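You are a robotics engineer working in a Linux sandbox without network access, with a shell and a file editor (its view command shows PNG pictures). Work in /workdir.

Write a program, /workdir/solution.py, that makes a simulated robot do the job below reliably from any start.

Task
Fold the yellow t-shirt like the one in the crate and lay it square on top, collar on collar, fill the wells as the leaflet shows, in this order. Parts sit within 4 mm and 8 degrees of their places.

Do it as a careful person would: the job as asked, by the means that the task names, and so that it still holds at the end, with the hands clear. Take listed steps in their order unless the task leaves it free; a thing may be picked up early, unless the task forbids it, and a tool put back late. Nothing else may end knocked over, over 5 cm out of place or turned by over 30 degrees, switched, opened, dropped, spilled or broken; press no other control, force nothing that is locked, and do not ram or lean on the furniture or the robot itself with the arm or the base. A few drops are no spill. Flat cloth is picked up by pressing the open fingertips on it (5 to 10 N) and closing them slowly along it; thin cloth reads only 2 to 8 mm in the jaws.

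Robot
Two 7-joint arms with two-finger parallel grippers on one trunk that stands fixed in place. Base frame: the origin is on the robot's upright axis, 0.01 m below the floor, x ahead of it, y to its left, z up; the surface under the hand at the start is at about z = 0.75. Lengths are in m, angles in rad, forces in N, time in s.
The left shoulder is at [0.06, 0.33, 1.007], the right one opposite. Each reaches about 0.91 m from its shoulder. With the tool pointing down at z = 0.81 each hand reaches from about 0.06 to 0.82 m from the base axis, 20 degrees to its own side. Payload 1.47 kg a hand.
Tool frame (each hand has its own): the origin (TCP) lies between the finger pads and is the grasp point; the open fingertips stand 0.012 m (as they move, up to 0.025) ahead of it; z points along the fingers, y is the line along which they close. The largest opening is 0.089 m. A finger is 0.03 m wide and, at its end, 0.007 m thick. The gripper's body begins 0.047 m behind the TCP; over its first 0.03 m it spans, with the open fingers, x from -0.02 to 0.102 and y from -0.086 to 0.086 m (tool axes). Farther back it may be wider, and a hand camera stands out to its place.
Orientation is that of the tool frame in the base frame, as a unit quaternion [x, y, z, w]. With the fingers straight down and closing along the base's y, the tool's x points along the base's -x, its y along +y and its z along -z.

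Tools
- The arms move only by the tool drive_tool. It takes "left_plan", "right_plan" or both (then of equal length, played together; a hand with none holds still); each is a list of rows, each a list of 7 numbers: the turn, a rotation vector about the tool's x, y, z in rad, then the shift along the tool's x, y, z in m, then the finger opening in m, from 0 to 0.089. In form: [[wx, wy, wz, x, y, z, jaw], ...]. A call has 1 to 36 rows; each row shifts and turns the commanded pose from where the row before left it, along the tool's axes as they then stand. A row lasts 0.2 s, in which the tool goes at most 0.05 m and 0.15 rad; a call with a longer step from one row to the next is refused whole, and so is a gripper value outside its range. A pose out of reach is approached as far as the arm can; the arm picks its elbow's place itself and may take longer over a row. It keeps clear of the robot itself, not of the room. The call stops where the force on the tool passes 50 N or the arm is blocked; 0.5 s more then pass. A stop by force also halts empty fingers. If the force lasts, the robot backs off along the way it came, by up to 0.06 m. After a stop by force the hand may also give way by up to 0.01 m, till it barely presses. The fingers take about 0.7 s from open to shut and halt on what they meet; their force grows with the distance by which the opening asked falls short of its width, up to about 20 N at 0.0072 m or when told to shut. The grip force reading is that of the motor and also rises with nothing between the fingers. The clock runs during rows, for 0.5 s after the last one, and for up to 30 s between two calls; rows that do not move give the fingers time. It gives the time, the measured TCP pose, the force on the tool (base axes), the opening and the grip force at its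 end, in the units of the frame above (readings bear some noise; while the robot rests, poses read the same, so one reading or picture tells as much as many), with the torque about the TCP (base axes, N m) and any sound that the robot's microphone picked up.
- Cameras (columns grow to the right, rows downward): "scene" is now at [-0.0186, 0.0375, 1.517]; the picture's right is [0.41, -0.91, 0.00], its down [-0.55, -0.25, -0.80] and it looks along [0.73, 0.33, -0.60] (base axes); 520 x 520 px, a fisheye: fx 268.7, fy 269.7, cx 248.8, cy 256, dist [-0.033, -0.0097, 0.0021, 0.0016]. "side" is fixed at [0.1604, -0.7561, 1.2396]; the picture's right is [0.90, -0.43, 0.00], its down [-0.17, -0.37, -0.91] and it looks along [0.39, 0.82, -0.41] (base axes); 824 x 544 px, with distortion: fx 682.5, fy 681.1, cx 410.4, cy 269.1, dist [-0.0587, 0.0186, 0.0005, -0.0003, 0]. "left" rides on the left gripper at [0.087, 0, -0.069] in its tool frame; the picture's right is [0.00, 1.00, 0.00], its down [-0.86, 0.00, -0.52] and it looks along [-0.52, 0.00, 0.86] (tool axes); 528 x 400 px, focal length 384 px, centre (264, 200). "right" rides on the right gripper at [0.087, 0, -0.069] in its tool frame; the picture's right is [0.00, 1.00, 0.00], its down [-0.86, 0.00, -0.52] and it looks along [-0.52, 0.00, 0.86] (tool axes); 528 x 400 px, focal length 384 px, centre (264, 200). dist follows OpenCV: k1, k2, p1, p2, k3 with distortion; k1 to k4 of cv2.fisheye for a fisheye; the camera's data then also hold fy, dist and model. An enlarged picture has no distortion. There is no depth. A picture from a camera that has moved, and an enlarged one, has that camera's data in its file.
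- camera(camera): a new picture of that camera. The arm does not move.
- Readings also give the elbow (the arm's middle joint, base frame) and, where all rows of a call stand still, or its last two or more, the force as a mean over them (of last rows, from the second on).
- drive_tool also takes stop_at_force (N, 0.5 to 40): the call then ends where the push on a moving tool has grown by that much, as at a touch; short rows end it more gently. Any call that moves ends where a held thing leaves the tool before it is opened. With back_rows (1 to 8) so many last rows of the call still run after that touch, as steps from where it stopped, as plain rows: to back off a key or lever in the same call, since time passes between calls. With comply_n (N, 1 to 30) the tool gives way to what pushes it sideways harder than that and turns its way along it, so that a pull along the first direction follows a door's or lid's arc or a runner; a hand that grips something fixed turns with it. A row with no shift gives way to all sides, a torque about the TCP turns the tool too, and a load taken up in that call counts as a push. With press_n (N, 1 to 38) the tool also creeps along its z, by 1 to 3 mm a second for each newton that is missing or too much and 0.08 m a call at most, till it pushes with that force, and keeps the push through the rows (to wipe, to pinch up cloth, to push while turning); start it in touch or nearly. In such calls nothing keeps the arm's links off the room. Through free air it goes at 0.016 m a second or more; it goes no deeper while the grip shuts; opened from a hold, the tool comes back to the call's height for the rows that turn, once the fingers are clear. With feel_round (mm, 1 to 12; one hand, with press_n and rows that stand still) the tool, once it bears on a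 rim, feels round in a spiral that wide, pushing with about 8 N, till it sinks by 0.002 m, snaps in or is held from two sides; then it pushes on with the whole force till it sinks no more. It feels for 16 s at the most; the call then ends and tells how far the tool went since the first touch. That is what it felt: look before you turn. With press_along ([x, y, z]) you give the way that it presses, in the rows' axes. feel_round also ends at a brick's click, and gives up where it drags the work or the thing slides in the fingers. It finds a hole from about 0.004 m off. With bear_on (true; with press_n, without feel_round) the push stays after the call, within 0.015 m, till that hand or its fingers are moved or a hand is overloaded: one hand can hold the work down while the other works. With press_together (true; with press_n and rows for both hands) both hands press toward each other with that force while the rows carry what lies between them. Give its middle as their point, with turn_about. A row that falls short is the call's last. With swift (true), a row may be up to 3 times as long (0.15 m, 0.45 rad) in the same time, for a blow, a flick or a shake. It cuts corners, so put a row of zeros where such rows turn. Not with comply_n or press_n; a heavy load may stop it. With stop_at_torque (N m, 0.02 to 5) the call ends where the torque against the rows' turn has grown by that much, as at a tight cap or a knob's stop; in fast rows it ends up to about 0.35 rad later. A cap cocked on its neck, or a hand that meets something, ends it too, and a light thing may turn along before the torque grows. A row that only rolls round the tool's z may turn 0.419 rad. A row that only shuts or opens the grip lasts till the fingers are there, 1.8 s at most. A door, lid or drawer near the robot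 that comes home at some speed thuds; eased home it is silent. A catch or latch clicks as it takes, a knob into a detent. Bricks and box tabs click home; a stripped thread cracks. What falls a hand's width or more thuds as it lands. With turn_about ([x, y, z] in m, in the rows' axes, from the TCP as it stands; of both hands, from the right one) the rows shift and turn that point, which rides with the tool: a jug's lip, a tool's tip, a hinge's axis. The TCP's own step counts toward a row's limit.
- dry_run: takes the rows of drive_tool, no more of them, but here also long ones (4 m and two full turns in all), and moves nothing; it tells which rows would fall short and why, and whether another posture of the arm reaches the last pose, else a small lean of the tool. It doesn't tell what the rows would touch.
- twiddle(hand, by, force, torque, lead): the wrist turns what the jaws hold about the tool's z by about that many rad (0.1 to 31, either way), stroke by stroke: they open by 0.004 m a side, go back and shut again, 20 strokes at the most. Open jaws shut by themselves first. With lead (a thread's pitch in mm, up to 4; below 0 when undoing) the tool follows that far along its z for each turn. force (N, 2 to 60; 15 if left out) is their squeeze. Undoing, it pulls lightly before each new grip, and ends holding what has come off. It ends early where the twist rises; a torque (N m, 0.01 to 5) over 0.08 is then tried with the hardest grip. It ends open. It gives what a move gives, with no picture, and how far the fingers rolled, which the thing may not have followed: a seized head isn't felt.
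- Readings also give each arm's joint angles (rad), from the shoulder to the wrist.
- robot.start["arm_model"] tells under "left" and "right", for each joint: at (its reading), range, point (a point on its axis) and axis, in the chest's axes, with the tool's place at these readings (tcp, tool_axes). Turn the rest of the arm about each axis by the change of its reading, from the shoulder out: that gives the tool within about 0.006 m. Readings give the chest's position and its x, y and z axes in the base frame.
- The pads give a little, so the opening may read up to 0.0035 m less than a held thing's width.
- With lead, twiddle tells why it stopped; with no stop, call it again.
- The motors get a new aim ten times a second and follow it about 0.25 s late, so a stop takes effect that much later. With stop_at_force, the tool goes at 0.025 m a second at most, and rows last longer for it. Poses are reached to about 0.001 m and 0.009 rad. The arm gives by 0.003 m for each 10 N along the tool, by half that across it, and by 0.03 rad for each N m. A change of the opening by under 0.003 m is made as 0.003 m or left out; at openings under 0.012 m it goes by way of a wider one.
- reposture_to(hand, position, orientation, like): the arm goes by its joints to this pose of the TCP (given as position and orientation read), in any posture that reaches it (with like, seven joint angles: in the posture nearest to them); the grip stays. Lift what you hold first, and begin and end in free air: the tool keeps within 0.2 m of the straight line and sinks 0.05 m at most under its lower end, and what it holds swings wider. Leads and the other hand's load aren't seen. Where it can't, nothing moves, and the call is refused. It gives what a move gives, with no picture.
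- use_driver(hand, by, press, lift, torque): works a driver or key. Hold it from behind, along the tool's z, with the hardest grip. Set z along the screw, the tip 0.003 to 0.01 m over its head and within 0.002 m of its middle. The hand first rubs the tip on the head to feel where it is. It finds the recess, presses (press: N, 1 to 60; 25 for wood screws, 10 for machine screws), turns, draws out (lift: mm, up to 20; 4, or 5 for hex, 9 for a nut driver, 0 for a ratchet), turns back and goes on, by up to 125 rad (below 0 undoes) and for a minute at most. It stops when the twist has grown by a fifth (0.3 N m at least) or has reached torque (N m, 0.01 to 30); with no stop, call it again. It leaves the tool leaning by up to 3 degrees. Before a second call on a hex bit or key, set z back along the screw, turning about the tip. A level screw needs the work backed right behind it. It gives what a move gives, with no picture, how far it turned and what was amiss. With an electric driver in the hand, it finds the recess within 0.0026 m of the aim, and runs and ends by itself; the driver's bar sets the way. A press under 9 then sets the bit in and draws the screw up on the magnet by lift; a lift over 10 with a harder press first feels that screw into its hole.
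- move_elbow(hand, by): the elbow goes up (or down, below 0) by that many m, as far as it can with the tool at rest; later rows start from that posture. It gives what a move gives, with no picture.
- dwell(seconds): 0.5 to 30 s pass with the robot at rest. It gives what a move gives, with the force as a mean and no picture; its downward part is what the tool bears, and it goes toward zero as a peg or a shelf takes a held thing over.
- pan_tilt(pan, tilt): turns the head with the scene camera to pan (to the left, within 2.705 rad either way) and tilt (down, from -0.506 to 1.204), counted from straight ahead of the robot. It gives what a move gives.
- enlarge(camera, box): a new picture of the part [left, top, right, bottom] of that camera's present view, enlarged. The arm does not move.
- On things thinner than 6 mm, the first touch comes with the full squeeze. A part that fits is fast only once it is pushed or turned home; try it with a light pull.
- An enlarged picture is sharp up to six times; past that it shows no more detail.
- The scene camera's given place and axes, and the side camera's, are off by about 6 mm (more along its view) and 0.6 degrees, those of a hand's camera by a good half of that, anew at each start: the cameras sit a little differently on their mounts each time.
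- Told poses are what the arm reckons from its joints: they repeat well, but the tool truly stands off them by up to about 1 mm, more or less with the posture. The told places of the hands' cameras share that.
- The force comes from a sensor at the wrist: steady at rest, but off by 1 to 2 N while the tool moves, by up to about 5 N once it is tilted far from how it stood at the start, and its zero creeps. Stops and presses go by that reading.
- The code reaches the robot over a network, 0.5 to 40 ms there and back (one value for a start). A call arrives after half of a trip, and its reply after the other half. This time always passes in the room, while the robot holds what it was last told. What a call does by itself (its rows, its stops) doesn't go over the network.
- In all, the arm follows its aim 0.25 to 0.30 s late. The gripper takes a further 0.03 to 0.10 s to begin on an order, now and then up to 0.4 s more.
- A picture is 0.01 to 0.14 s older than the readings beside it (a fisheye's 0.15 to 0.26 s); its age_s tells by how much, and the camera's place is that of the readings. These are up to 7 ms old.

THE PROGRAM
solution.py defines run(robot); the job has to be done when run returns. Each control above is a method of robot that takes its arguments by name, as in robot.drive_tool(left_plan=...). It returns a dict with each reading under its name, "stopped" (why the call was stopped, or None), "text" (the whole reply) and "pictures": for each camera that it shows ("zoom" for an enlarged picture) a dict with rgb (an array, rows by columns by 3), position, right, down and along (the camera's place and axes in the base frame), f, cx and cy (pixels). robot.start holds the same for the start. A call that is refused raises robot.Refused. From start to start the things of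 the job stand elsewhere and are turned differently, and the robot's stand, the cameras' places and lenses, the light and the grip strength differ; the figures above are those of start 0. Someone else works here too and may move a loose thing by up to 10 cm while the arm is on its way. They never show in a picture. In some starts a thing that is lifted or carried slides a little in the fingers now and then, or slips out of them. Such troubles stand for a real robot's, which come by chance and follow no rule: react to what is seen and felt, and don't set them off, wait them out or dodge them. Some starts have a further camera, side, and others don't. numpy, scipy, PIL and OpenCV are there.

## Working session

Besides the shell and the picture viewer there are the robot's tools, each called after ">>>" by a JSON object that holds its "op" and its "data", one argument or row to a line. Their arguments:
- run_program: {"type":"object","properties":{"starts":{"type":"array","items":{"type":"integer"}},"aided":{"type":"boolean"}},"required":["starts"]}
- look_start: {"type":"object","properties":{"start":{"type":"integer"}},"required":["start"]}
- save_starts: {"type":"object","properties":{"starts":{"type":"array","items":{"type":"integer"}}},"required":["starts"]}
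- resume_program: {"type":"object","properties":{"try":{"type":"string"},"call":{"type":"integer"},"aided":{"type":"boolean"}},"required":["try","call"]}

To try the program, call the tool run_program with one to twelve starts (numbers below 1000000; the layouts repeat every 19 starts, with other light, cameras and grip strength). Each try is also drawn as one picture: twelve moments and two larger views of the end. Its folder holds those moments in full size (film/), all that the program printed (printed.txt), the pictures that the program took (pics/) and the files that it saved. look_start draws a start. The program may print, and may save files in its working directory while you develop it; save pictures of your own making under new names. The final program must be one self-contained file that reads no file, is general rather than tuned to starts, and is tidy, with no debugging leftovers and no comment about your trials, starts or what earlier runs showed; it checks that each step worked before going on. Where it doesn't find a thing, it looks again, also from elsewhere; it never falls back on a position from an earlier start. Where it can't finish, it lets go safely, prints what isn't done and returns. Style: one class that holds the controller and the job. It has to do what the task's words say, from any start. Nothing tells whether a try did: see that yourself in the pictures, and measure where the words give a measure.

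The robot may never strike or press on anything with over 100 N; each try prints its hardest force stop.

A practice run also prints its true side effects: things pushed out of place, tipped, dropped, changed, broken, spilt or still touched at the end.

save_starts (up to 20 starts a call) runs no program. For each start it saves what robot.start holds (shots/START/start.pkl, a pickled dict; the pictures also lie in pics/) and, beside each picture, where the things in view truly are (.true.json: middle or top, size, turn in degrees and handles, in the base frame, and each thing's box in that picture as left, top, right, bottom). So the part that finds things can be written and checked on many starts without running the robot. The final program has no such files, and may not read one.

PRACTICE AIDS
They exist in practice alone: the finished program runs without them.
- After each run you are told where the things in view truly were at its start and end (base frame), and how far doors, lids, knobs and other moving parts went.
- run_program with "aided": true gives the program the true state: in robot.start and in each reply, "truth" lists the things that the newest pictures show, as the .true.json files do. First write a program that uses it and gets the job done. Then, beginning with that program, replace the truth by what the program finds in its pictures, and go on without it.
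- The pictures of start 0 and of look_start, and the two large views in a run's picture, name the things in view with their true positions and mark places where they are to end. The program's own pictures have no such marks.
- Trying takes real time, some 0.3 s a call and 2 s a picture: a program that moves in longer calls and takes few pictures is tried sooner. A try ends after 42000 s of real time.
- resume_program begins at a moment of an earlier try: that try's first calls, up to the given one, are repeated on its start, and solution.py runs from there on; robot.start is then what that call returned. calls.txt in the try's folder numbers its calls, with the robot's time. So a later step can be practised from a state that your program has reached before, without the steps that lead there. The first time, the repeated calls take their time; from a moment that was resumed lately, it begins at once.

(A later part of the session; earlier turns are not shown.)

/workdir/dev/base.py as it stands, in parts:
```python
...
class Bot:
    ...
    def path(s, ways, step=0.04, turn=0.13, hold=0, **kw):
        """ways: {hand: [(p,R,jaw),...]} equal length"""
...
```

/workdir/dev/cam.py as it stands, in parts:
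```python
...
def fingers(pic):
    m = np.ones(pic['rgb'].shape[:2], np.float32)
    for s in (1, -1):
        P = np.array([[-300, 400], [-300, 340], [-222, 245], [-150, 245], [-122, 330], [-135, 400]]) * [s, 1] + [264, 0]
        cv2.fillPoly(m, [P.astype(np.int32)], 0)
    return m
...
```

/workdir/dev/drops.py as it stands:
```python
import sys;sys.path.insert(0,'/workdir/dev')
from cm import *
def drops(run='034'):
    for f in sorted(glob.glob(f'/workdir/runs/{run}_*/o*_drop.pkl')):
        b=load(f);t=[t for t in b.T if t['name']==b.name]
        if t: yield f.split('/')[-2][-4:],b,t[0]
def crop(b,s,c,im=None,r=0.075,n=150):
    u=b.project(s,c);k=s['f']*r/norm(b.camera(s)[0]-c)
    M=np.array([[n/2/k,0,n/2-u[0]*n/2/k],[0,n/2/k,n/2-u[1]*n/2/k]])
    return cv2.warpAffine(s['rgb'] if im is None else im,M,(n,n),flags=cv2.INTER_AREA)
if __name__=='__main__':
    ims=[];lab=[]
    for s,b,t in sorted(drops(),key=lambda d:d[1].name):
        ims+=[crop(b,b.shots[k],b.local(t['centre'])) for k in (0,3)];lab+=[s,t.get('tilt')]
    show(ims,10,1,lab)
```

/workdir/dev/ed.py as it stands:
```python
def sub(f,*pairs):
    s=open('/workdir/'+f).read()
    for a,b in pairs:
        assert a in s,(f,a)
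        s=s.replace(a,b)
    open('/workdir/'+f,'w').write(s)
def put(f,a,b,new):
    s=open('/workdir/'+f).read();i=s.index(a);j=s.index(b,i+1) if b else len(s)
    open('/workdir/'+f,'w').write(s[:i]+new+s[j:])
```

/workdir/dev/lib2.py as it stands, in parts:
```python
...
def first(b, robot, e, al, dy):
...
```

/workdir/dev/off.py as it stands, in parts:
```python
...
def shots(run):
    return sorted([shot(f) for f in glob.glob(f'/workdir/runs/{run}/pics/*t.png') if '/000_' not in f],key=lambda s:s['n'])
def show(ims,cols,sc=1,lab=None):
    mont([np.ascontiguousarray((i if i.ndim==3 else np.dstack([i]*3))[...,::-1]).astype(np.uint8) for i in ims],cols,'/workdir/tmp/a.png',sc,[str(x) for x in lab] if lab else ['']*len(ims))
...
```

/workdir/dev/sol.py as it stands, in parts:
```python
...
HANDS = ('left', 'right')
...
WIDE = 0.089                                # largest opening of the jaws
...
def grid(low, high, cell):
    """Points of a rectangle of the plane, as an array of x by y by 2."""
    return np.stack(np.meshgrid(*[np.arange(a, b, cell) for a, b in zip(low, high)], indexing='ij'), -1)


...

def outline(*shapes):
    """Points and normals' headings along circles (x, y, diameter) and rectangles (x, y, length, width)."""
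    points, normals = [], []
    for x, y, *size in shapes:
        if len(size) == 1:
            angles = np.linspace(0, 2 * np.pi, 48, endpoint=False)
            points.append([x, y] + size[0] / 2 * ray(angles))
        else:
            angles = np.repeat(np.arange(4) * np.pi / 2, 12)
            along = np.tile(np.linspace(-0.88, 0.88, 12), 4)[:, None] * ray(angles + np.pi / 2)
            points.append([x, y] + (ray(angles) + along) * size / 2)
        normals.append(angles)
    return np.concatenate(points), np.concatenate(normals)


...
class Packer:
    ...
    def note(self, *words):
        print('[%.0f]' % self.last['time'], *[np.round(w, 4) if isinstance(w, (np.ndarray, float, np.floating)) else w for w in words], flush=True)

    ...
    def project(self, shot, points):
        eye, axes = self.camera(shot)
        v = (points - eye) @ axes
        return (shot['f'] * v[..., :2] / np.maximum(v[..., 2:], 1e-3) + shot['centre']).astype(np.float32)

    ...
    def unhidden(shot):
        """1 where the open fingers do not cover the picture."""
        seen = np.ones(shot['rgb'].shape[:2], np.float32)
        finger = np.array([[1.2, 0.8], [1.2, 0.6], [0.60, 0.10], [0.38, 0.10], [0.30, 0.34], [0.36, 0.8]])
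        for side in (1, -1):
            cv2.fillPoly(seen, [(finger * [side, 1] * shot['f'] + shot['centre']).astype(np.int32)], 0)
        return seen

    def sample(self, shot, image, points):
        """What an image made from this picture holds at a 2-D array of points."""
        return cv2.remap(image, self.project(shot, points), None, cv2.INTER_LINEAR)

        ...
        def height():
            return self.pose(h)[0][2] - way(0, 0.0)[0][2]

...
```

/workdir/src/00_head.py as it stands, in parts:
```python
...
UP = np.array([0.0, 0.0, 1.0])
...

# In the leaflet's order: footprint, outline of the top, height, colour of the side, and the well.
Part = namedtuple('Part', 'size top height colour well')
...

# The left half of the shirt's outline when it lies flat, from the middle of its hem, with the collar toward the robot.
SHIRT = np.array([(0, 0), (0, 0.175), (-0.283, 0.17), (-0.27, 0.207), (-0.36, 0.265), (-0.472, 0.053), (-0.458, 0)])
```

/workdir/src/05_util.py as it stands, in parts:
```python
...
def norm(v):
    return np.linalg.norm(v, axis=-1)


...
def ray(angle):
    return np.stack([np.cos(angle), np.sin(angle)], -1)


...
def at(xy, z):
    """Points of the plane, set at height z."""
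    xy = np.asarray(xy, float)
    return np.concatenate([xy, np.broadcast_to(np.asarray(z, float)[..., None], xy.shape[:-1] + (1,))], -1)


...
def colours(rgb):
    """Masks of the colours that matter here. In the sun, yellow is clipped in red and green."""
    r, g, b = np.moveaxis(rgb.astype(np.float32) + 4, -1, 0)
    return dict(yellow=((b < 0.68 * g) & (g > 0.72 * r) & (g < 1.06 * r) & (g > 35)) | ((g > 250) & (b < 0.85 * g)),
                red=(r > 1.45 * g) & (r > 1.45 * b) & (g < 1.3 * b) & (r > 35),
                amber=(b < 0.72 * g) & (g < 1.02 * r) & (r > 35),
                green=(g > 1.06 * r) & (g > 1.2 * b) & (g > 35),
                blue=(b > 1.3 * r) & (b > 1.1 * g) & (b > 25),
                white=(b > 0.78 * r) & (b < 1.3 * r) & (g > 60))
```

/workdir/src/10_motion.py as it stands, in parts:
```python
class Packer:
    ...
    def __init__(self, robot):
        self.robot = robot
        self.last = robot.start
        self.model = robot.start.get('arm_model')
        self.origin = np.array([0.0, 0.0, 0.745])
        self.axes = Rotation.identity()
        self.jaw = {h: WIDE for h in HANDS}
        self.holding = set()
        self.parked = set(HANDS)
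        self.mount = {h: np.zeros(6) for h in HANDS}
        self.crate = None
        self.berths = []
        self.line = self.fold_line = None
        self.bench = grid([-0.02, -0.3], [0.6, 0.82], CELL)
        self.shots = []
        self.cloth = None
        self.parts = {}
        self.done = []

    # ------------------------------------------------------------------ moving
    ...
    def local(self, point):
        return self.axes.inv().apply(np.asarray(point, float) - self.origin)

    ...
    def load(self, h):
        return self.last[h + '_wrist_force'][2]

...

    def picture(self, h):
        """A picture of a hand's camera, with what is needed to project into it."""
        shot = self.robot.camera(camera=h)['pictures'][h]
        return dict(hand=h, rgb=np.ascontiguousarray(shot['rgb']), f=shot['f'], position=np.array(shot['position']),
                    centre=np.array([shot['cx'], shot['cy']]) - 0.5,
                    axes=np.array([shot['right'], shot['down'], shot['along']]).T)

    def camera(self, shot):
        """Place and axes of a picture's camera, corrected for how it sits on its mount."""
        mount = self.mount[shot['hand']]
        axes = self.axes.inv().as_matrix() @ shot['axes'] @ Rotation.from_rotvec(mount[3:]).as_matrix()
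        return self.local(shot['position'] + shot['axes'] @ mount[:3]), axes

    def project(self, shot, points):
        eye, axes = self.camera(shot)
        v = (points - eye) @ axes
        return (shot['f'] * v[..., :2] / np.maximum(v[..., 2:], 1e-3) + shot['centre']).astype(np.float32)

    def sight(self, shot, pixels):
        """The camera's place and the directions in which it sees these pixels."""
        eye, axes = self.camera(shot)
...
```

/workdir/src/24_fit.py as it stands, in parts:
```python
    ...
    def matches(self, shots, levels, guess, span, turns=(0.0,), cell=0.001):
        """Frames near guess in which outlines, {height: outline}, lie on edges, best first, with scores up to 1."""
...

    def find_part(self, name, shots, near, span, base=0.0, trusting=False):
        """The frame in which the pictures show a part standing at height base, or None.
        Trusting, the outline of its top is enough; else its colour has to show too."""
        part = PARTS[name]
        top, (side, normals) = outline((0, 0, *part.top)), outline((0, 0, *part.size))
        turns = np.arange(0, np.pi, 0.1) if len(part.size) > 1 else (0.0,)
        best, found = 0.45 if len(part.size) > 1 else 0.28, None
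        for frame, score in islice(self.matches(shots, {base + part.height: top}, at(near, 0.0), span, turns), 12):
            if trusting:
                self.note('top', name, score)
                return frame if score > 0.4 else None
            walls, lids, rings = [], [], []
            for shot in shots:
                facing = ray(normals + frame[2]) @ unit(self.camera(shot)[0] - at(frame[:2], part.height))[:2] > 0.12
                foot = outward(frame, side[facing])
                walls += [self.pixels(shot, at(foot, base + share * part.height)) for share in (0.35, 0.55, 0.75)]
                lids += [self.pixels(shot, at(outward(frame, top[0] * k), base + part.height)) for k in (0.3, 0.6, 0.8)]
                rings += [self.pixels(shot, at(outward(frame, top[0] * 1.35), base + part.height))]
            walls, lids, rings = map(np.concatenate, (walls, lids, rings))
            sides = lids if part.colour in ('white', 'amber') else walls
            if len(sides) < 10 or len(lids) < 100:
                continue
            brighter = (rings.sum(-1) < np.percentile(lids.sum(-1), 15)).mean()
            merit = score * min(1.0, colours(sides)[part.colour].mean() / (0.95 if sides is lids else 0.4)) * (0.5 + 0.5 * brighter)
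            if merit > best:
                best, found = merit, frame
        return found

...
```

View /workdir/tmp/a.png

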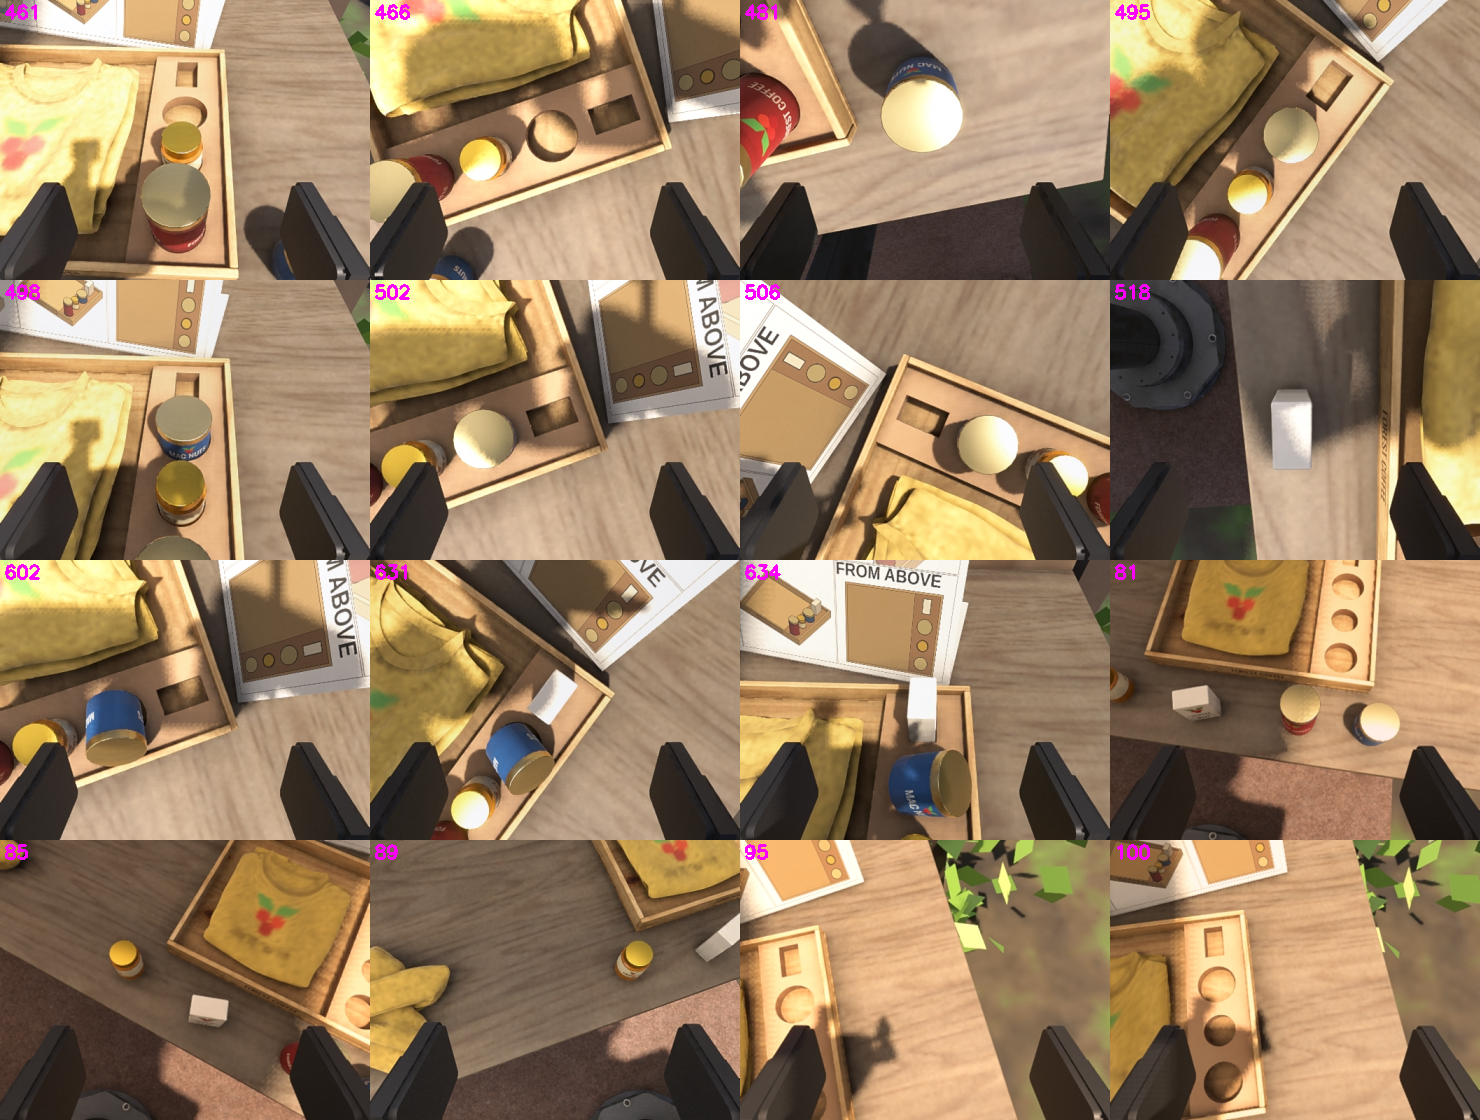

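```bash
cd /workdir && python - <<'E'
import glob,re
for f in sorted(glob.glob('runs/029*/log.txt')+glob.glob('runs/035*/log.txt')):
    out=[]
    for l in open(f):
        m=re.match(r'\[\d+\] grip (\w)\w+ \w+ (\w)\w+ (\S+) (\S+)',l)
        if m: cur=[m[1]+m[2].upper()+m[4][1:]];out.append(cur)
        m=re.match(r'\[\d+\] (seated|rim) \[(.*?)\] (\S+)',l)
        if m: cur.append(m[1][0]+'%.0f'%(1000*float(m[3])))
        m=re.match(r'\[\d+\] sits \w+ \w+ \[(.*?)\]',l)
        if m: cur.append('(%.1f,%.1f)'%tuple(1000*float(x) for x in m[1].split()[:2]))
    print(f[5:18].replace('start',''),' | '.join(' '.join(c[:9]) for c in out if len(c)>1))
E
python - <<'E'
import sys;sys.path.insert(0,'/workdir/dev')
from cm import *
for d in sorted(glob.glob('/workdir/runs/035*'))+sorted(glob.glob('/workdir/runs/029*'))[:8]:
    S=shots(d.split('/')[-1])[:22];o=[]
    for h in HANDS:
        R=[]
        for s in S:
            if s['hand']!=h: continue
            m=np.zeros(s['rgb'].shape[:2],np.uint8)
            for side in (1,-1): cv2.fillPoly(m,[(np.array([[0.45,0.25],[0.62,0.48],[0.48,0.48],[0.41,0.35]])*[side,1]*s['f']+s['centre']).astype(np.int32)],1)
            R.append(np.median(s['rgb'][m>0],0))
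        R=np.array(R);o.append((R.mean(0).round(),(R[:,2]/R[:,0]).mean().round(2),(R[:,2]/R[:,0]).std().round(2)))
    print(d[-4:],*[x for y in o for x in y])
E
```

```text
029_739/ cR.0 s8 (0.4,0.7) | hL.3 s8 (0.0,-0.8) | nR.1 s10 (1.3,0.5) | sR.4 s8 (0.6,-0.1)
029_750/ cR.0 s8 (-0.2,0.6) | hR.0 s8 (0.7,-0.1) | nR.0 s8 (0.7,-0.3) | sR.2 s8 (0.6,0.2)
029_753/ cR.0 s8 (1.0,-0.1) | hR.0 s8 (0.2,0.0) | nR.2 s9 (0.5,-0.1) | sR.5 s8 (0.5,0.6)
029_784/ cR.0 s8 (0.3,-0.3)
029_785/ cR.0 s8 (1.3,-1.0) | hR.1 s8 (-0.1,-1.0) | nR.4 s8 (0.5,-1.1) | sR.8 s9 (-0.4,-0.7)
029_814/ cR.0 s8 (-0.3,-0.1) | hR.0 s8 (0.0,0.6) | nR.0 s9 (1.2,0.5) | sR.4 r26 r26 s8 (0.7,-0.5)
029_911/ cR.0 s7 (0.9,-0.7) | hR.0 s8 (-0.3,-0.1) | nR.1 r42 r42 r42 r42 r42 r42 r42 r42 | nR.1 s8 (1.5,-0.4) | sR.4 s8 (0.3,-0.3)
029_912/ 
029_913/ 
029_914/ cR.0 s8 (0.7,0.0) | hR.0 s8 (0.6,0.3) | nR.2 s8 (0.2,0.6) | sR.5 s8 (-1.1,0.7)
029_915/ cR.0 s8 (0.2,0.6) | hR.0 s8 (0.2,-0.1) | nR.2 s8 (-0.3,0.9) | sR.5 s8 (0.5,0.6)
029_920/ 
035_1034 cR.0 s8 (1.2,-0.1) | hR.0 s8 (0.7,-0.8) | nR.0 s8 (1.6,0.5) | sR.3 s8 (0.6,-0.4)
035_1036 
035_1037 
035_1066 
035_1071 cR.0 s8 (0.0,0.7) | hR.0 s8 (-0.6,0.3) | nR.1 s9 (-0.3,-0.1) | sR.4 s8 (-0.4,0.2)
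035_1127 cR.0 s8 (-0.1,-0.7) | hR.1 s9 (-1.0,-0.7) | nR.4 s9 (0.5,-1.3) | sR.9 s7 (1.3,-0.5)
035_1134 cR.0 s8 (1.5,0.3) | hR.0 s9 (-0.3,0.3) | nR.2 s8 (1.6,1.2) | sR.5 s7 (1.0,0.6)
035_1135 cR.0 s8 (0.8,0.4) | hR.0 s8 (0.7,0.5) | nR.0 s8 (1.0,0.3) | sR.3 s20 r20 s20 r20 s20 r20 r28 r31 | sR.3 s11 (-1.3,0.5)
035_1136 cR.0 s9 (0.9,0.0) | hR.0 r24 s8 (0.0,0.6) | nR.2 s9 (1.5,0.3) | sR.8 s9 (0.3,1.5)
035_1140 cR.0 s8 (1.0,0.3) | hR.0 s9 (0.7,-0.4) | nR.0 s8 (0.9,-0.4) | sR.3 s8 (0.5,0.5)
035_1141 cL.0 s8 (1.0,-1.3) | hL.4 s9 (-0.6,0.3) | nL.0 s8 (-0.1,0.0) | sL.3 s8 (0.5,-0.5)
035_1149 cR.0 s9 (0.5,0.0) | hR.0 s8 (0.2,-0.4) | nR.0 s8 (1.5,-0.1) | sR.2 r27 r26 r27 r27 r26 r27 r27 r26
1034 [31. 30. 29.] 0.95 0.06 [36. 33. 33.] 0.93 0.06
1036 [36. 34. 33.] 0.93 0.09 [43. 40. 38.] 0.89 0.07
1037 [34. 32. 29.] 0.85 0.05 [34. 29. 27.] 0.79 0.05
1066 [35. 30. 27.] 0.77 0.04 [41. 32. 25.] 0.6 0.05
1071 [32. 32. 29.] 0.92 0.06 [43. 40. 35.] 0.83 0.05
1127 [35. 33. 30.] 0.87 0.05 [39. 38. 37.] 0.93 0.06
1134 [35. 31. 27.] 0.77 0.05 [39. 36. 32.] 0.81 0.04
1135 [48. 46. 46.] 0.96 0.05 [44. 38. 35.] 0.81 0.08
1136 [33. 31. 32.] 0.96 0.05 [44. 39. 37.] 0.86 0.04
1140 [41. 40. 41.] 1.01 0.06 [42. 42. 44.] 1.05 0.07
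1141 [35. 33. 32.] 0.91 0.06 [41. 39. 37.] 0.92 0.08
1149 [34. 34. 34.] 1.02 0.05 [39. 38. 38.] 0.97 0.06
t739 [33. 31. 30.] 0.91 0.05 [38. 37. 36.] 0.94 0.05
t750 [46. 44. 41.] 0.89 0.04 [43. 41. 38.] 0.89 0.07
t753 [42. 40. 38.] 0.91 0.05 [35. 34. 33.] 0.94 0.08
t784 [34. 31. 27.] 0.82 0.03 [41. 35. 29.] 0.73 0.09
t785 [37. 35. 33.] 0.89 0.06 [34. 32. 30.] 0.87 0.07
t814 [39. 33. 30.] 0.77 0.02 [37. 36. 34.] 0.91 0.06
t911 [35. 34. 32.] 0.89 0.05 [27. 29. 30.] 1.11 0.07
t912 [34. 34. 36.] 1.07 0.04 [25. 24. 24.] 0.97 0.08
```

```bash
cd /workdir && for d in 029_start814 035_start1149; do grep -A16 "grip soap" runs/$d/log.txt | tail -17 | grep -E "grip soap|rim|seated" | tail -13| cut -c1-120 | cut -d' ' -f2-; done; grep -h "grip soap" runs/029*/log.txt runs/035*/log.txt | cut -d' ' -f5- | tr -s ' ' | tail -22 | tr '\n' ';'
```

```text
grip soap carton right 1.2714 0.4 [0.0009 0.     0.    ] 0.028 16.7
rim [0. 0.] 0.0258 [0.2, 0.4, 0.8] [-0.002   0.0199  0.03  ]
rim [0.0014 0.    ] 0.0256 [0.3, 0.3, 0.5] [ 0.0439 -0.0357  0.01  ]
seated [ 0.0007 -0.0012] 0.0077 [0.4, 0.3, 2.6]
rim [0. 0.] 0.0268 [0.1, -0.2, -0.3] [-0.0295 -0.0114  0.    ]
rim [-0.0007  0.0012] 0.0258 [0.2, -0.5, -1.6] [ 0.0023 -0.0499  0.01  ]
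rim [-0.0024  0.0014] 0.0268 [0.7, -0.3, -0.3] [-0.0613  0.0272 -0.01  ]
rim [-0.0014  0.0024] 0.0266 [0.6, -0.4, -0.3] [ 0.0227 -0.059   0.    ]
rim [-0.0028  0.    ] 0.0265 [0.3, -0.2, -0.2] [-0.059  -0.0227  0.    ]
rim [-0.0039  0.0015] 0.0266 [1.0, -0.7, -0.2] [0.   0.   0.01]
rim [-0.0042  0.    ] 0.0267 [0.4, -0.3, -0.4] [0.03   0.0014 0.    ]
rim [-0.004  -0.0014] 0.0265 [0.6, -0.3, -0.4] [-0.0277 -0.0513  0.    ]
rim [-0.0024 -0.0014] 0.0266 [0.8, -0.5, -0.2] [ 0.0218 -0.039  -0.01  ]
rim [-0.0032 -0.0027] 0.0265 [1.0, -0.4, -0.3] [ 0.0313 -0.0286 -0.01  ]
rim [-0.0021 -0.0036] 0.0265 [0.6, -0.5, -0.2] [-0.0091 -0.0204  0.01  ]
rim [-0.0014 -0.0024] 0.0267 [0.9, -0.5, -0.2] [-0.0291 -0.0214  0.    ]
seated [-0.0014  0.    ] 0.0086 [1.4, -0.5, 0.0]
right 1.0714 0.0 [ 0.0016 0.0013 -0.0143] 0.0281 16.1;right 0.0 0.4 [0.0006 0.0005 0. ] 0.0281 16.7;right 0.0 0.0 [0.0003 0.0004 0. ] 0.0279 15.9;right 1.9 0.5 [0.0003 0. 0.0143] 0.0281 19.5;right 1.9429 0.0 [ 0. 0.0012 -0.0143] 0.0281 16.8;right 0.0 0.5 [0.0006 0.0006 0. ] 0.0281 16.9;right 0.8286 0.1 [0.0002 0.0008 0.0143] 0.028 16.9;right 0.0 0.3 [0.0003 0.0005 0. ] 0.028 17.0;right 0.8286 0.0 [-0.0003 -0.0003 0. ] 0.0281 16.8;right 4.913 0.4 [ 0.0007 -0.0001 0.0143] 0.028 16.6;right 0.8714 0.9 [0.001 0.0003 0.0143] 0.0279 16.5;right 1.8286 0.0 [-0.0004 -0.0003 0.0143] 0.028 20.1;right 0.0143 0.5 [-0.0003 0.0001 0. ] 0.028 19.9;right 1.5143 0.3 [-0. 0.0019 0.0286] 0.0279 16.5;right 1.5143 0.3 [-0. 0.0012 0. ] 0.0279 17.1;right 1.1714 0.8 [-0.0001 -0.0001 0. ] 0.0279 20.6;right 4.6702 0.3 [ 0.0005 -0.001 0. ] 0.0281 18.4;right 0.0 0.0 [ 0.0005 -0.0014 0. ] 0.0279 18.5;right 6.2559 0.0 [ 0.0005 -0.0004 -0.0143] 0.0279 18.6;left 0.0 0.3 [-0.0005 -0.0004 0. ] 0.0279 18.6;right 0.9714 0.0 [0.0003 0. 0. ] 0.0279 18.9;right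 0.0 0.2 [ 0. 0.0003 -0.0143] 0.0279 21.1;
```

```bash
cd /workdir && python - <<'E'
import sys;sys.path.insert(0,'dev')
from ed import *
put('src/10_motion.py',"    def picture(self, h):","    def camera(self, shot):",'''    def picture(self, h):
        """A picture of a hand's camera, with what is needed to project into it."""
        shot = self.robot.camera(camera=h)['pictures'][h]
        return self.balanced(dict(hand=h, rgb=shot['rgb'], f=shot['f'], position=np.array(shot['position']),
                                  centre=np.array([shot['cx'], shot['cy']]) - 0.5,
                                  axes=np.array([shot['right'], shot['down'], shot['along']]).T))

    def balanced(self, shot):
        """Take the camera's colour cast out of a picture, going by how it has shown the open grey fingers."""
        greys = self.greys[shot['hand']]
        if self.jaw[shot['hand']] == WIDE:
            patch = grid([0.45, 0.32], [0.5, 0.44], 0.005).reshape(-1, 2)
            columns, rows = (np.concatenate([patch, patch * [-1, 1]]) * shot['f'] + shot['centre']).astype(int).T
            grey = shot['rgb'][rows, columns].mean(0) + 1
            greys.append(grey / grey[1])
        gain, level = [1.05, 1.0, 0.96] / np.median(greys, 0), shot['rgb'] / 255
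        level *= gain + np.maximum(1 - gain, 0) * level ** 6
        return dict(shot, rgb=np.clip(255 * level + 0.5, 0, 255).astype(np.uint8))

''')
sub('src/10_motion.py',("        self.crate = None\n","        self.greys = {h: [] for h in HANDS}\n        self.crate = None\n"),("        self.done = []\n","        self.fallen = set()\n        self.done = []\n"))
E
python - <<'E'
import glob,json,numpy as np
F=[];import cv2
for d in glob.glob('/workdir/runs/0[23]*/pics/000_[lr]*.json'):
    j=json.load(open(d));F.append((j['f'],j['cx'],j['cy']))
F=np.array(F);print(F.min(0),F.max(0),len(F),(F[:,2]/F[:,0]).min(),(F[:,1]/F[:,0]).min())
E
cat > /tmp/t.py <<'E'
import sys;sys.path.insert(0,'/workdir/dev')
from drops import *
for s,b,t in drops():
    if b.name not in('honey jar','soap carton'): continue
    b.jaw={h:WIDE for h in HANDS};[b.balanced(x) for x in b.shots];S=[b.balanced(x) for x in b.shots]
    c=b.local(t['centre']);im=crop(b,S[0],c,r=0.04,n=60).reshape(-1,3).astype(np.float32)
    _,l,C=cv2.kmeans(im,6,None,(3,20,1),2,cv2.KMEANS_PP_CENTERS)
    print(s,b.name[0],[tuple(int(v) for v in x) for x in sorted(C.tolist(),key=lambda c:c[2]/c[0])])
E
python /tmp/t.py
```

```text
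[384.1 264.  200. ] [384.1 264.  200. ] 196 0.5206977349648528 0.6873210101536058
1000 h [(145, 102, 32), (178, 150, 75), (101, 78, 45), (68, 52, 34), (145, 119, 82), (215, 206, 180)]
1000 s [(36, 26, 17), (63, 52, 38), (128, 105, 79), (106, 87, 66), (79, 66, 51), (188, 186, 178)]
1001 h [(156, 108, 45), (99, 72, 41), (33, 22, 13), (117, 90, 65), (138, 111, 81), (200, 188, 156)]
1002 s [(51, 40, 27), (123, 93, 69), (92, 72, 52), (150, 143, 125), (183, 173, 157), (209, 200, 184)]
1002 h [(173, 144, 51), (151, 125, 45), (110, 86, 61), (65, 54, 43), (139, 121, 99), (173, 167, 155)]
1005 s [(126, 110, 93), (140, 124, 105), (83, 73, 63), (149, 134, 115), (200, 195, 194), (234, 240, 253)]
1007 h [(65, 44, 20), (210, 158, 82), (139, 119, 76), (238, 194, 138), (248, 219, 199), (252, 243, 243)]
1009 h [(188, 123, 39), (245, 177, 67), (185, 156, 123), (219, 189, 150), (100, 85, 69), (253, 251, 235)]
1012 s [(181, 170, 136), (137, 124, 108), (113, 102, 89), (51, 48, 45), (224, 220, 196), (239, 241, 249)]
1014 h [(212, 183, 106), (143, 124, 79), (83, 76, 58), (183, 174, 152), (212, 210, 179), (221, 232, 244)]
1014 s [(154, 138, 71), (61, 51, 36), (94, 80, 60), (124, 109, 88), (162, 164, 167), (198, 204, 211)]
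1017 h [(186, 113, 37), (189, 157, 113), (236, 208, 143), (87, 71, 53), (116, 95, 72), (252, 231, 199)]
1017 s [(186, 150, 71), (138, 74, 57), (76, 58, 38), (129, 121, 85), (180, 168, 154), (228, 216, 218)]
```

```bash
cd /workdir && python - <<'E'
import sys;sys.path.insert(0,'dev')
from ed import *
put('src/00_head.py',"# In the leaflet's order","# The left half",'''# In the leaflet's order: footprint, outline of the top, height, the well, and bands of colour by shares of the height.
Part = namedtuple('Part', 'size top height well bands')
PARTS = {
    'coffee tin': Part((0.052,), (0.052,), 0.095, (-0.1085, -0.1306, 0.054), dict(red=(0.03, 0.85))),
    'honey jar': Part((0.044,), (0.0385,), 0.065, (-0.036, -0.1306, 0.046), dict(amber=(0.05, 0.22), white=(0.33, 0.62))),
    'nut tin': Part((0.056,), (0.056,), 0.056, (0.0362, -0.1306, 0.058), dict(blue=(0.04, 0.8))),
    'soap carton': Part((0.05, 0.028), (0.05, 0.028), 0.07, (0.1093, -0.1306, 0.052, 0.03), dict(white=(0.05, 0.95), red=(0.53, 0.66)))}

''')
put('src/05_util.py',"                red=(r >","\n\ndef outline",'''                red=(r > 1.45 * g) & (r > 1.45 * b) & (g < 1.3 * b) & (r > 35),
                amber=(b < 0.58 * g) & (g < 0.76 * r) & (r > 50),
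                green=(g > 1.06 * r) & (g > 1.2 * b) & (g > 35),
                blue=(b > 1.3 * r) & (b > 1.1 * g) & (b > 25),
                white=(b > 0.76 * r) & (b < 1.3 * r) & (b > np.minimum(1.15 * cv2.blur(b, (151, 151)), 240)))
''')
sub('src/05_util.py',("In the sun, yellow is clipped in red and green.","In the sun, yellow is clipped in red and green;\n    white is what is paler than its surroundings."))
put('src/24_fit.py',"    def find_part(self",None,'''    def find_top(self, name, shots, near, base=0.0):
        """The exact frame in which the pictures show the top of a part standing at height base, or None."""
        part = PARTS[name]
        turns = np.arange(0, np.pi, 0.1) if len(part.size) > 1 else (0.0,)
        frame, score = next(self.matches(shots, {base + part.height: outline((0, 0, *part.top))}, at(near[:2], 0.0), 0.02, turns))
        self.note('top', name, score)
        return frame if score > 0.4 else None

    def likeness(self, part, shot, image, middles, axes, blur):
        """How well a part in each of many poses fits the edges and the colours of a picture."""
        def seen(points):
            return self.sample(shot, image, middles[:, None] + points @ axes.swapaxes(1, 2))

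        eye = (self.camera(shot)[0] - middles)[:, None] @ axes
        (ring, normals), top, half = (a[::2] for a in outline((0, 0, *part.size))), outline((0, 0, *part.top))[0][::2], part.height / 2
        facing = ((eye[..., :2] - ring) * ray(normals)).sum(-1) / norm(eye)
        posts = ring if len(part.size) == 1 else np.sign(ring) * part.size / 2
        aside = (eye[..., 0] * posts[:, 1] - eye[..., 1] * posts[:, 0]) / norm(eye[..., :2] - posts)
        sides = at(posts[np.stack([aside.argmin(1), aside.argmax(1)], 1).repeat(12, 1)], np.tile(np.linspace(-0.9, 0.6, 12) * half, 2))
        points = np.concatenate([sides, at(ring, -half) + 0 * eye, at(top, half) + 0 * eye], 1)
        shown = np.concatenate([facing < 2, (facing > 0) | (eye[..., 2] < -half), (facing > 0) | (eye[..., 2] > half)], 1)
        across = np.cross(points - eye, np.concatenate([[UP] * 24, *[at(ray(normals + np.pi / 2), 0.0)] * 2]))
        across *= blur / norm(across)[..., None]
        step = norm((seen(points + across) - seen(points - across))[..., :3])
        fit = [(shown * step / (step + 0.25)).sum(1) / shown.sum(1)]
        for k, band in enumerate(part.bands.values()):
            shares = np.linspace(*band, 5).repeat(24)
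            weights = np.tile(np.maximum(facing, 0), 5)
            fit.append((seen(at(np.tile(ring, (5, 1)), shares * part.height - half))[..., 3 + k] * weights).sum(1) / (weights.sum(1) + 2))
        return fit

    def fit_part(self, name, shots, near):
        """How well a part fits the pictures near a point, however it lies, with its middle and its turn."""
        part, chance = PARTS[name], np.random.default_rng(0)
        images = [cv2.GaussianBlur(np.dstack([np.log(shot['rgb'] + np.float32(25)), *map(colours(shot['rgb']).get, part.bands)]), (0, 0), 0.7)
                  for shot in shots]
        middles, turns = near + chance.normal(0, 0.008, (3000, 3)), Rotation.from_quat(chance.normal(size=(3000, 4)))
        for spread in np.geomspace(0.005, 0.0004, 18):
            edges, *tints = np.mean([self.likeness(part, *view, middles, turns.as_matrix(), 0.0015 + spread) for view in zip(shots, images)], 0)
            scores = edges * (0.3 + np.sum(tints, 0))
            best = np.argsort(-scores)[:60].repeat(8)
            found = scores[best[0]], middles[best[0]], turns[best[0]], edges[best[0]], [t[best[0]] for t in tints]
            flips = Rotation.from_euler('zx', np.pi * (chance.random((len(best), 2)) < 0.1) * [0.5, 1])
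            middles = middles[best] + chance.normal(0, 0.6 * spread, (len(best), 3))
            turns = turns[best] * flips * Rotation.from_rotvec(chance.normal(0, 30 * spread, (len(best), 3)))
        return found

    def sightings(self, name, shots, low, high):
        """Points over a patch of the bench at which all pictures that show them have a part's colours, likeliest first."""
        XY = grid(low, high, 0.006)
        places = np.concatenate([at(XY, z) for z in np.arange(0.02, 0.1, 0.01)])
        total, count = 0.0, 0.0
        for shot in shots:
            masks = colours(cv2.GaussianBlur(shot['rgb'], (0, 0), 1.0))
            spread = 0.015 * shot['f'] / self.camera(shot)[0][2]
            tint = np.mean([np.log(cv2.GaussianBlur(masks[colour].astype(np.float32), (0, 0), spread) + 0.001) for colour in PARTS[name].bands], 0)
            seen = self.sample(shot, self.unhidden(shot), places) > 0.99
            total, count = total + seen * self.sample(shot, tint, places), count + seen
        tint = np.where(count > 1, np.exp(total / np.maximum(count, 1)), 0.0).ravel()
        places, least = places.reshape(-1, 3), max(0.015, 0.3 * tint.max())
        while tint.max() > least:
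            yield places[tint.argmax()], tint.max()
            tint[norm(places - places[tint.argmax()]) < 0.05] = 0
''')
E
cat > /tmp/t.py <<'E'
import sys,time;sys.path.insert(0,'/workdir/dev')
from drops import *
ims=[];lab=[]
def draw(b,s,name,c,R):
    P=PARTS[name];im=s['rgb'].copy()
    for z,sz,col in ((-1,P.size,(0,0,255)),(1,P.top,(0,255,0))):
        for u in b.project(s,c+R.apply(at(outline((0,0,*sz))[0],z*P.height/2))): cv2.circle(im,tuple(int(round(float(x))) for x in u),1,col,-1)
    return crop(b,s,c,im)
for s,b,t in sorted(drops(),key=lambda d:d[1].name):
    b.jaw={h:WIDE for h in HANDS};[b.balanced(x) for x in b.shots];S=[b.balanced(b.shots[k]) for k in (1,2,3,4)]
    c=b.local(t['centre']);t0=time.time()
    C=list(islice(b.sightings(b.name,S,b.xy-0.15,b.xy+0.15),3))
    F=[b.fit_part(b.name,S,p) for p,_ in C]
    if not F: print(s,b.name,'none');continue
    f=max(F,key=lambda f:f[0])
    print(s,b.name[0],['%.0f:%.2f:%.2f'%(1000*norm(p-c),v,g[0]) for (p,v),g in zip(C,F)],'err %.0f'%(1000*norm(f[1]-c)),'tilt %.0f/%d'%(np.degrees(np.arccos(f[2].apply(UP)[2])),t['tilt']),np.round([f[3],*f[4]],2),'%.0fs'%(time.time()-t0))
    ims.append(draw(b,S[2],b.name,f[1],f[2]));lab.append(s)
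show(ims,10,1,lab)
E
python /tmp/t.py
```

```text
Traceback (most recent call last):
  File "<stdin>", line 12, in <module>
  File "/workdir/dev/ed.py", line 8, in put
    s=open('/workdir/'+f).read();i=s.index(a);j=s.index(b,i+1) if b else len(s)
                                                ~~~~~~~^^^^^^^
ValueError: substring not found
Traceback (most recent call last):
  File "/tmp/t.py", line 12, in <module>
    C=list(islice(b.sightings(b.name,S,b.xy-0.15,b.xy+0.15),3))
                  ^^^^^^^^^^^
AttributeError: 'Packer' object has no attribute 'sightings'
```

```bash
grep -rl "def likeness" /tmp/bash_jobs.*/ /tmp/*.sh 2>/dev/null | head; ls -t /tmp/bash_jobs.*/ | head -3; ls /tmp/bash_jobs.*/$(ls -t /tmp/bash_jobs.*/ | head -1)
```

```text
c8ec8604f9f4
pid
stderr
stdout
waiter
```

```bash
cd /workdir && cat > tmp/e.py <<'E'
import sys;sys.path.insert(0,'dev')
from ed import *
put('src/05_util.py',"                red=(r >",None,'''                red=(r > 1.45 * g) & (r > 1.45 * b) & (g < 1.3 * b) & (r > 35),
                amber=(b < 0.58 * g) & (g < 0.76 * r) & (r > 50),
                green=(g > 1.06 * r) & (g > 1.2 * b) & (g > 35),
                blue=(b > 1.3 * r) & (b > 1.1 * g) & (b > 25),
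                white=(b > 0.76 * r) & (b < 1.3 * r) & (b > np.minimum(1.15 * cv2.blur(b, (151, 151)), 240)))
''')
sub('src/05_util.py',("In the sun, yellow is clipped in red and green.","In the sun, yellow is clipped in red and green;\n    white is what is paler than its surroundings."))
put('src/24_fit.py',"    def find_part(self",None,'''    def find_top(self, name, shots, near, base=0.0):
        """The exact frame in which the pictures show the top of a part standing at height base, or None."""
        part = PARTS[name]
        turns = np.arange(0, np.pi, 0.1) if len(part.size) > 1 else (0.0,)
        frame, score = next(self.matches(shots, {base + part.height: outline((0, 0, *part.top))}, at(near[:2], 0.0), 0.02, turns))
        self.note('top', name, score)
        return frame if score > 0.4 else None

    def likeness(self, part, shot, image, middles, axes, blur):
        """How well a part in each of many poses fits the edges and the colours of a picture."""
        def seen(points):
            return self.sample(shot, image, middles[:, None] + points @ axes.swapaxes(1, 2))

        eye = (self.camera(shot)[0] - middles)[:, None] @ axes
        (ring, normals), top, half = (a[::2] for a in outline((0, 0, *part.size))), outline((0, 0, *part.top))[0][::2], part.height / 2
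        facing = ((eye[..., :2] - ring) * ray(normals)).sum(-1) / norm(eye)
        posts = ring if len(part.size) == 1 else np.sign(ring) * part.size / 2
        aside = (eye[..., 0] * posts[:, 1] - eye[..., 1] * posts[:, 0]) / norm(eye[..., :2] - posts)
        sides = at(posts[np.stack([aside.argmin(1), aside.argmax(1)], 1).repeat(12, 1)], np.tile(np.linspace(-0.9, 0.6, 12) * half, 2))
        points = np.concatenate([sides, at(ring, -half) + 0 * eye, at(top, half) + 0 * eye], 1)
        shown = np.concatenate([facing < 2, (facing > 0) | (eye[..., 2] < -half), (facing > 0) | (eye[..., 2] > half)], 1)
        across = np.cross(points - eye, np.concatenate([[UP] * 24, *[at(ray(normals + np.pi / 2), 0.0)] * 2]))
        across *= blur / norm(across)[..., None]
        step = norm((seen(points + across) - seen(points - across))[..., :3])
        fit = [(shown * step / (step + 0.25)).sum(1) / shown.sum(1)]
        for k, band in enumerate(part.bands.values()):
            shares = np.linspace(*band, 5).repeat(24)
            weights = np.tile(np.maximum(facing, 0), 5)
            fit.append((seen(at(np.tile(ring, (5, 1)), shares * part.height - half))[..., 3 + k] * weights).sum(1) / (weights.sum(1) + 2))
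        return fit

    def fit_part(self, name, shots, near):
        """How well a part fits the pictures near a point, however it lies, with its middle and its turn."""
        part, chance = PARTS[name], np.random.default_rng(0)
        images = [cv2.GaussianBlur(np.dstack([np.log(shot['rgb'] + np.float32(25)), *map(colours(shot['rgb']).get, part.bands)]), (0, 0), 0.7)
                  for shot in shots]
        middles, turns = near + chance.normal(0, 0.008, (3000, 3)), Rotation.from_quat(chance.normal(size=(3000, 4)))
        for spread in np.geomspace(0.005, 0.0004, 18):
            edges, *tints = np.mean([self.likeness(part, *view, middles, turns.as_matrix(), 0.0015 + spread) for view in zip(shots, images)], 0)
            scores = edges * (0.3 + np.sum(tints, 0))
            best = np.argsort(-scores)[:60].repeat(8)
            found = scores[best[0]], middles[best[0]], turns[best[0]], edges[best[0]], [t[best[0]] for t in tints]
            flips = Rotation.from_euler('zx', np.pi * (chance.random((len(best), 2)) < 0.1) * [0.5, 1])
            middles = middles[best] + chance.normal(0, 0.6 * spread, (len(best), 3))
            turns = turns[best] * flips * Rotation.from_rotvec(chance.normal(0, 30 * spread, (len(best), 3)))
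        return found

    def sightings(self, name, shots, low, high):
        """Points over a patch of the bench at which all pictures that show them have a part's colours, likeliest first."""
        XY = grid(low, high, 0.006)
        places = np.concatenate([at(XY, z) for z in np.arange(0.02, 0.1, 0.01)])
        total, count = 0.0, 0.0
        for shot in shots:
            masks = colours(cv2.GaussianBlur(shot['rgb'], (0, 0), 1.0))
            spread = 0.015 * shot['f'] / self.camera(shot)[0][2]
            tint = np.mean([np.log(cv2.GaussianBlur(masks[colour].astype(np.float32), (0, 0), spread) + 0.001) for colour in PARTS[name].bands], 0)
            seen = self.sample(shot, self.unhidden(shot), places) > 0.99
            total, count = total + seen * self.sample(shot, tint, places), count + seen
        tint = np.where(count > 1, np.exp(total / np.maximum(count, 1)), 0.0).ravel()
        places, least = places.reshape(-1, 3), max(0.015, 0.3 * tint.max())
        while tint.max() > least:
            yield places[tint.argmax()], tint.max()
            tint[norm(places - places[tint.argmax()]) < 0.05] = 0
''')
E
python tmp/e.py && python /tmp/t.py
```

```text
1000 c ['25:0.86:0.80', '35:0.81:0.79', '68:0.50:0.47'] err 1 tilt 91/90 [0.65 0.93] 3s
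1001 c ['18:0.86:0.78', '45:0.84:0.76', '33:0.64:0.78'] err 2 tilt 89/90 [0.65 0.9 ] 3s
1002 c ['7:0.86:0.81', '50:0.66:0.70', '44:0.65:0.73'] err 1 tilt 90/90 [0.66 0.94] 3s
1005 c ['25:0.75:0.79', '36:0.72:0.79', '68:0.43:0.48'] err 2 tilt 91/90 [0.65 0.91] 3s
1007 c ['53:0.36:0.50', '14:0.17:0.61'] err 2 tilt 1/0 [0.7  0.57] 2s
1014 c ['24:0.56:0.73', '29:0.49:0.74', '49:0.42:0.53'] err 2 tilt 90/90 [0.71 0.73] 2s
1017 c ['25:0.86:0.78', '37:0.77:0.72', '74:0.50:0.44'] err 1 tilt 90/90 [0.63 0.93] 2s
1000 h ['19:0.31:1.41', '45:0.18:1.32', '43:0.13:1.29'] err 2 tilt 50/50 [0.69 0.89 0.84] 3s
1001 h ['14:0.33:1.33', '53:0.24:1.00', '40:0.15:1.28'] err 2 tilt 71/69 [0.69 0.83 0.8 ] 4s
1002 h ['45:0.16:0.56', '31:0.12:0.65', '56:0.05:0.51'] err 62 tilt 74/3 [0.59 0.   0.79] 4s
1007 h ['23:0.22:1.05', '44:0.15:0.70', '43:0.13:0.70'] err 2 tilt 64/64 [0.73 0.31 0.82] 4s
1009 h ['14:0.33:1.42', '57:0.23:0.89'] err 2 tilt 90/90 [0.69 0.84 0.91] 2s
1014 h ['20:0.12:0.83', '41:0.08:0.77'] err 2 tilt 89/90 [0.64 0.11 0.87] 3s
1017 h ['13:0.27:1.24', '60:0.15:0.73'] err 1 tilt 91/90 [0.71 0.88 0.58] 2s
1000 n ['11:0.65:0.74', '52:0.48:0.51'] err 2 tilt 89/90 [0.66 0.81] 2s
1001 n ['9:0.75:0.77', '51:0.55:0.48'] err 1 tilt 90/90 [0.66 0.86] 2s
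1002 n ['15:0.78:0.72', '64:0.53:0.45', '49:0.24:0.72'] err 1 tilt 90/90 [0.62 0.85] 3s
1003 n ['14:0.75:0.75', '63:0.48:0.42'] err 1 tilt 90/90 [0.65 0.85] 2s
1007 n ['22:0.76:0.79', '42:0.38:0.78', '68:0.28:0.45'] err 1 tilt 90/90 [0.67 0.87] 3s
1009 n ['10:0.80:0.79', '52:0.62:0.49'] err 2 tilt 91/90 [0.67 0.88] 2s
1014 n ['35:0.11:0.53', '35:0.05:0.53'] err 1 tilt 4/0 [0.73 0.43] 2s
1017 n ['36:0.41:0.72', '30:0.26:0.72'] err 2 tilt 18/19 [0.71 0.71] 2s
1000 s ['174:0.07:0.45', '168:0.06:0.28', '113:0.05:0.52'] err 128 tilt 49/0 [0.57 0.62 0.  ] 4s
1002 s ['14:0.27:1.09', '56:0.11:1.06', '186:0.10:0.64'] err 1 tilt 90/90 [0.82 0.87 0.15] 4s
1005 s ['169:0.12:0.31', '13:0.10:0.85', '50:0.07:0.59'] err 3 tilt 89/90 [0.72 0.84 0.04] 4s
1012 s ['175:0.05:0.31', '16:0.03:0.96', '46:0.03:0.85'] err 1 tilt 88/90 [0.79 0.92 0.  ] 4s
1014 s ['164:0.34:0.55', '164:0.32:0.63', '120:0.14:0.59'] err 166 tilt 110/0 [0.51 0.26 0.67] 4s
1017 s ['11:0.26:0.87', '43:0.09:0.84'] err 5 tilt 81/59 [0.69 0.81 0.15] 3s
```

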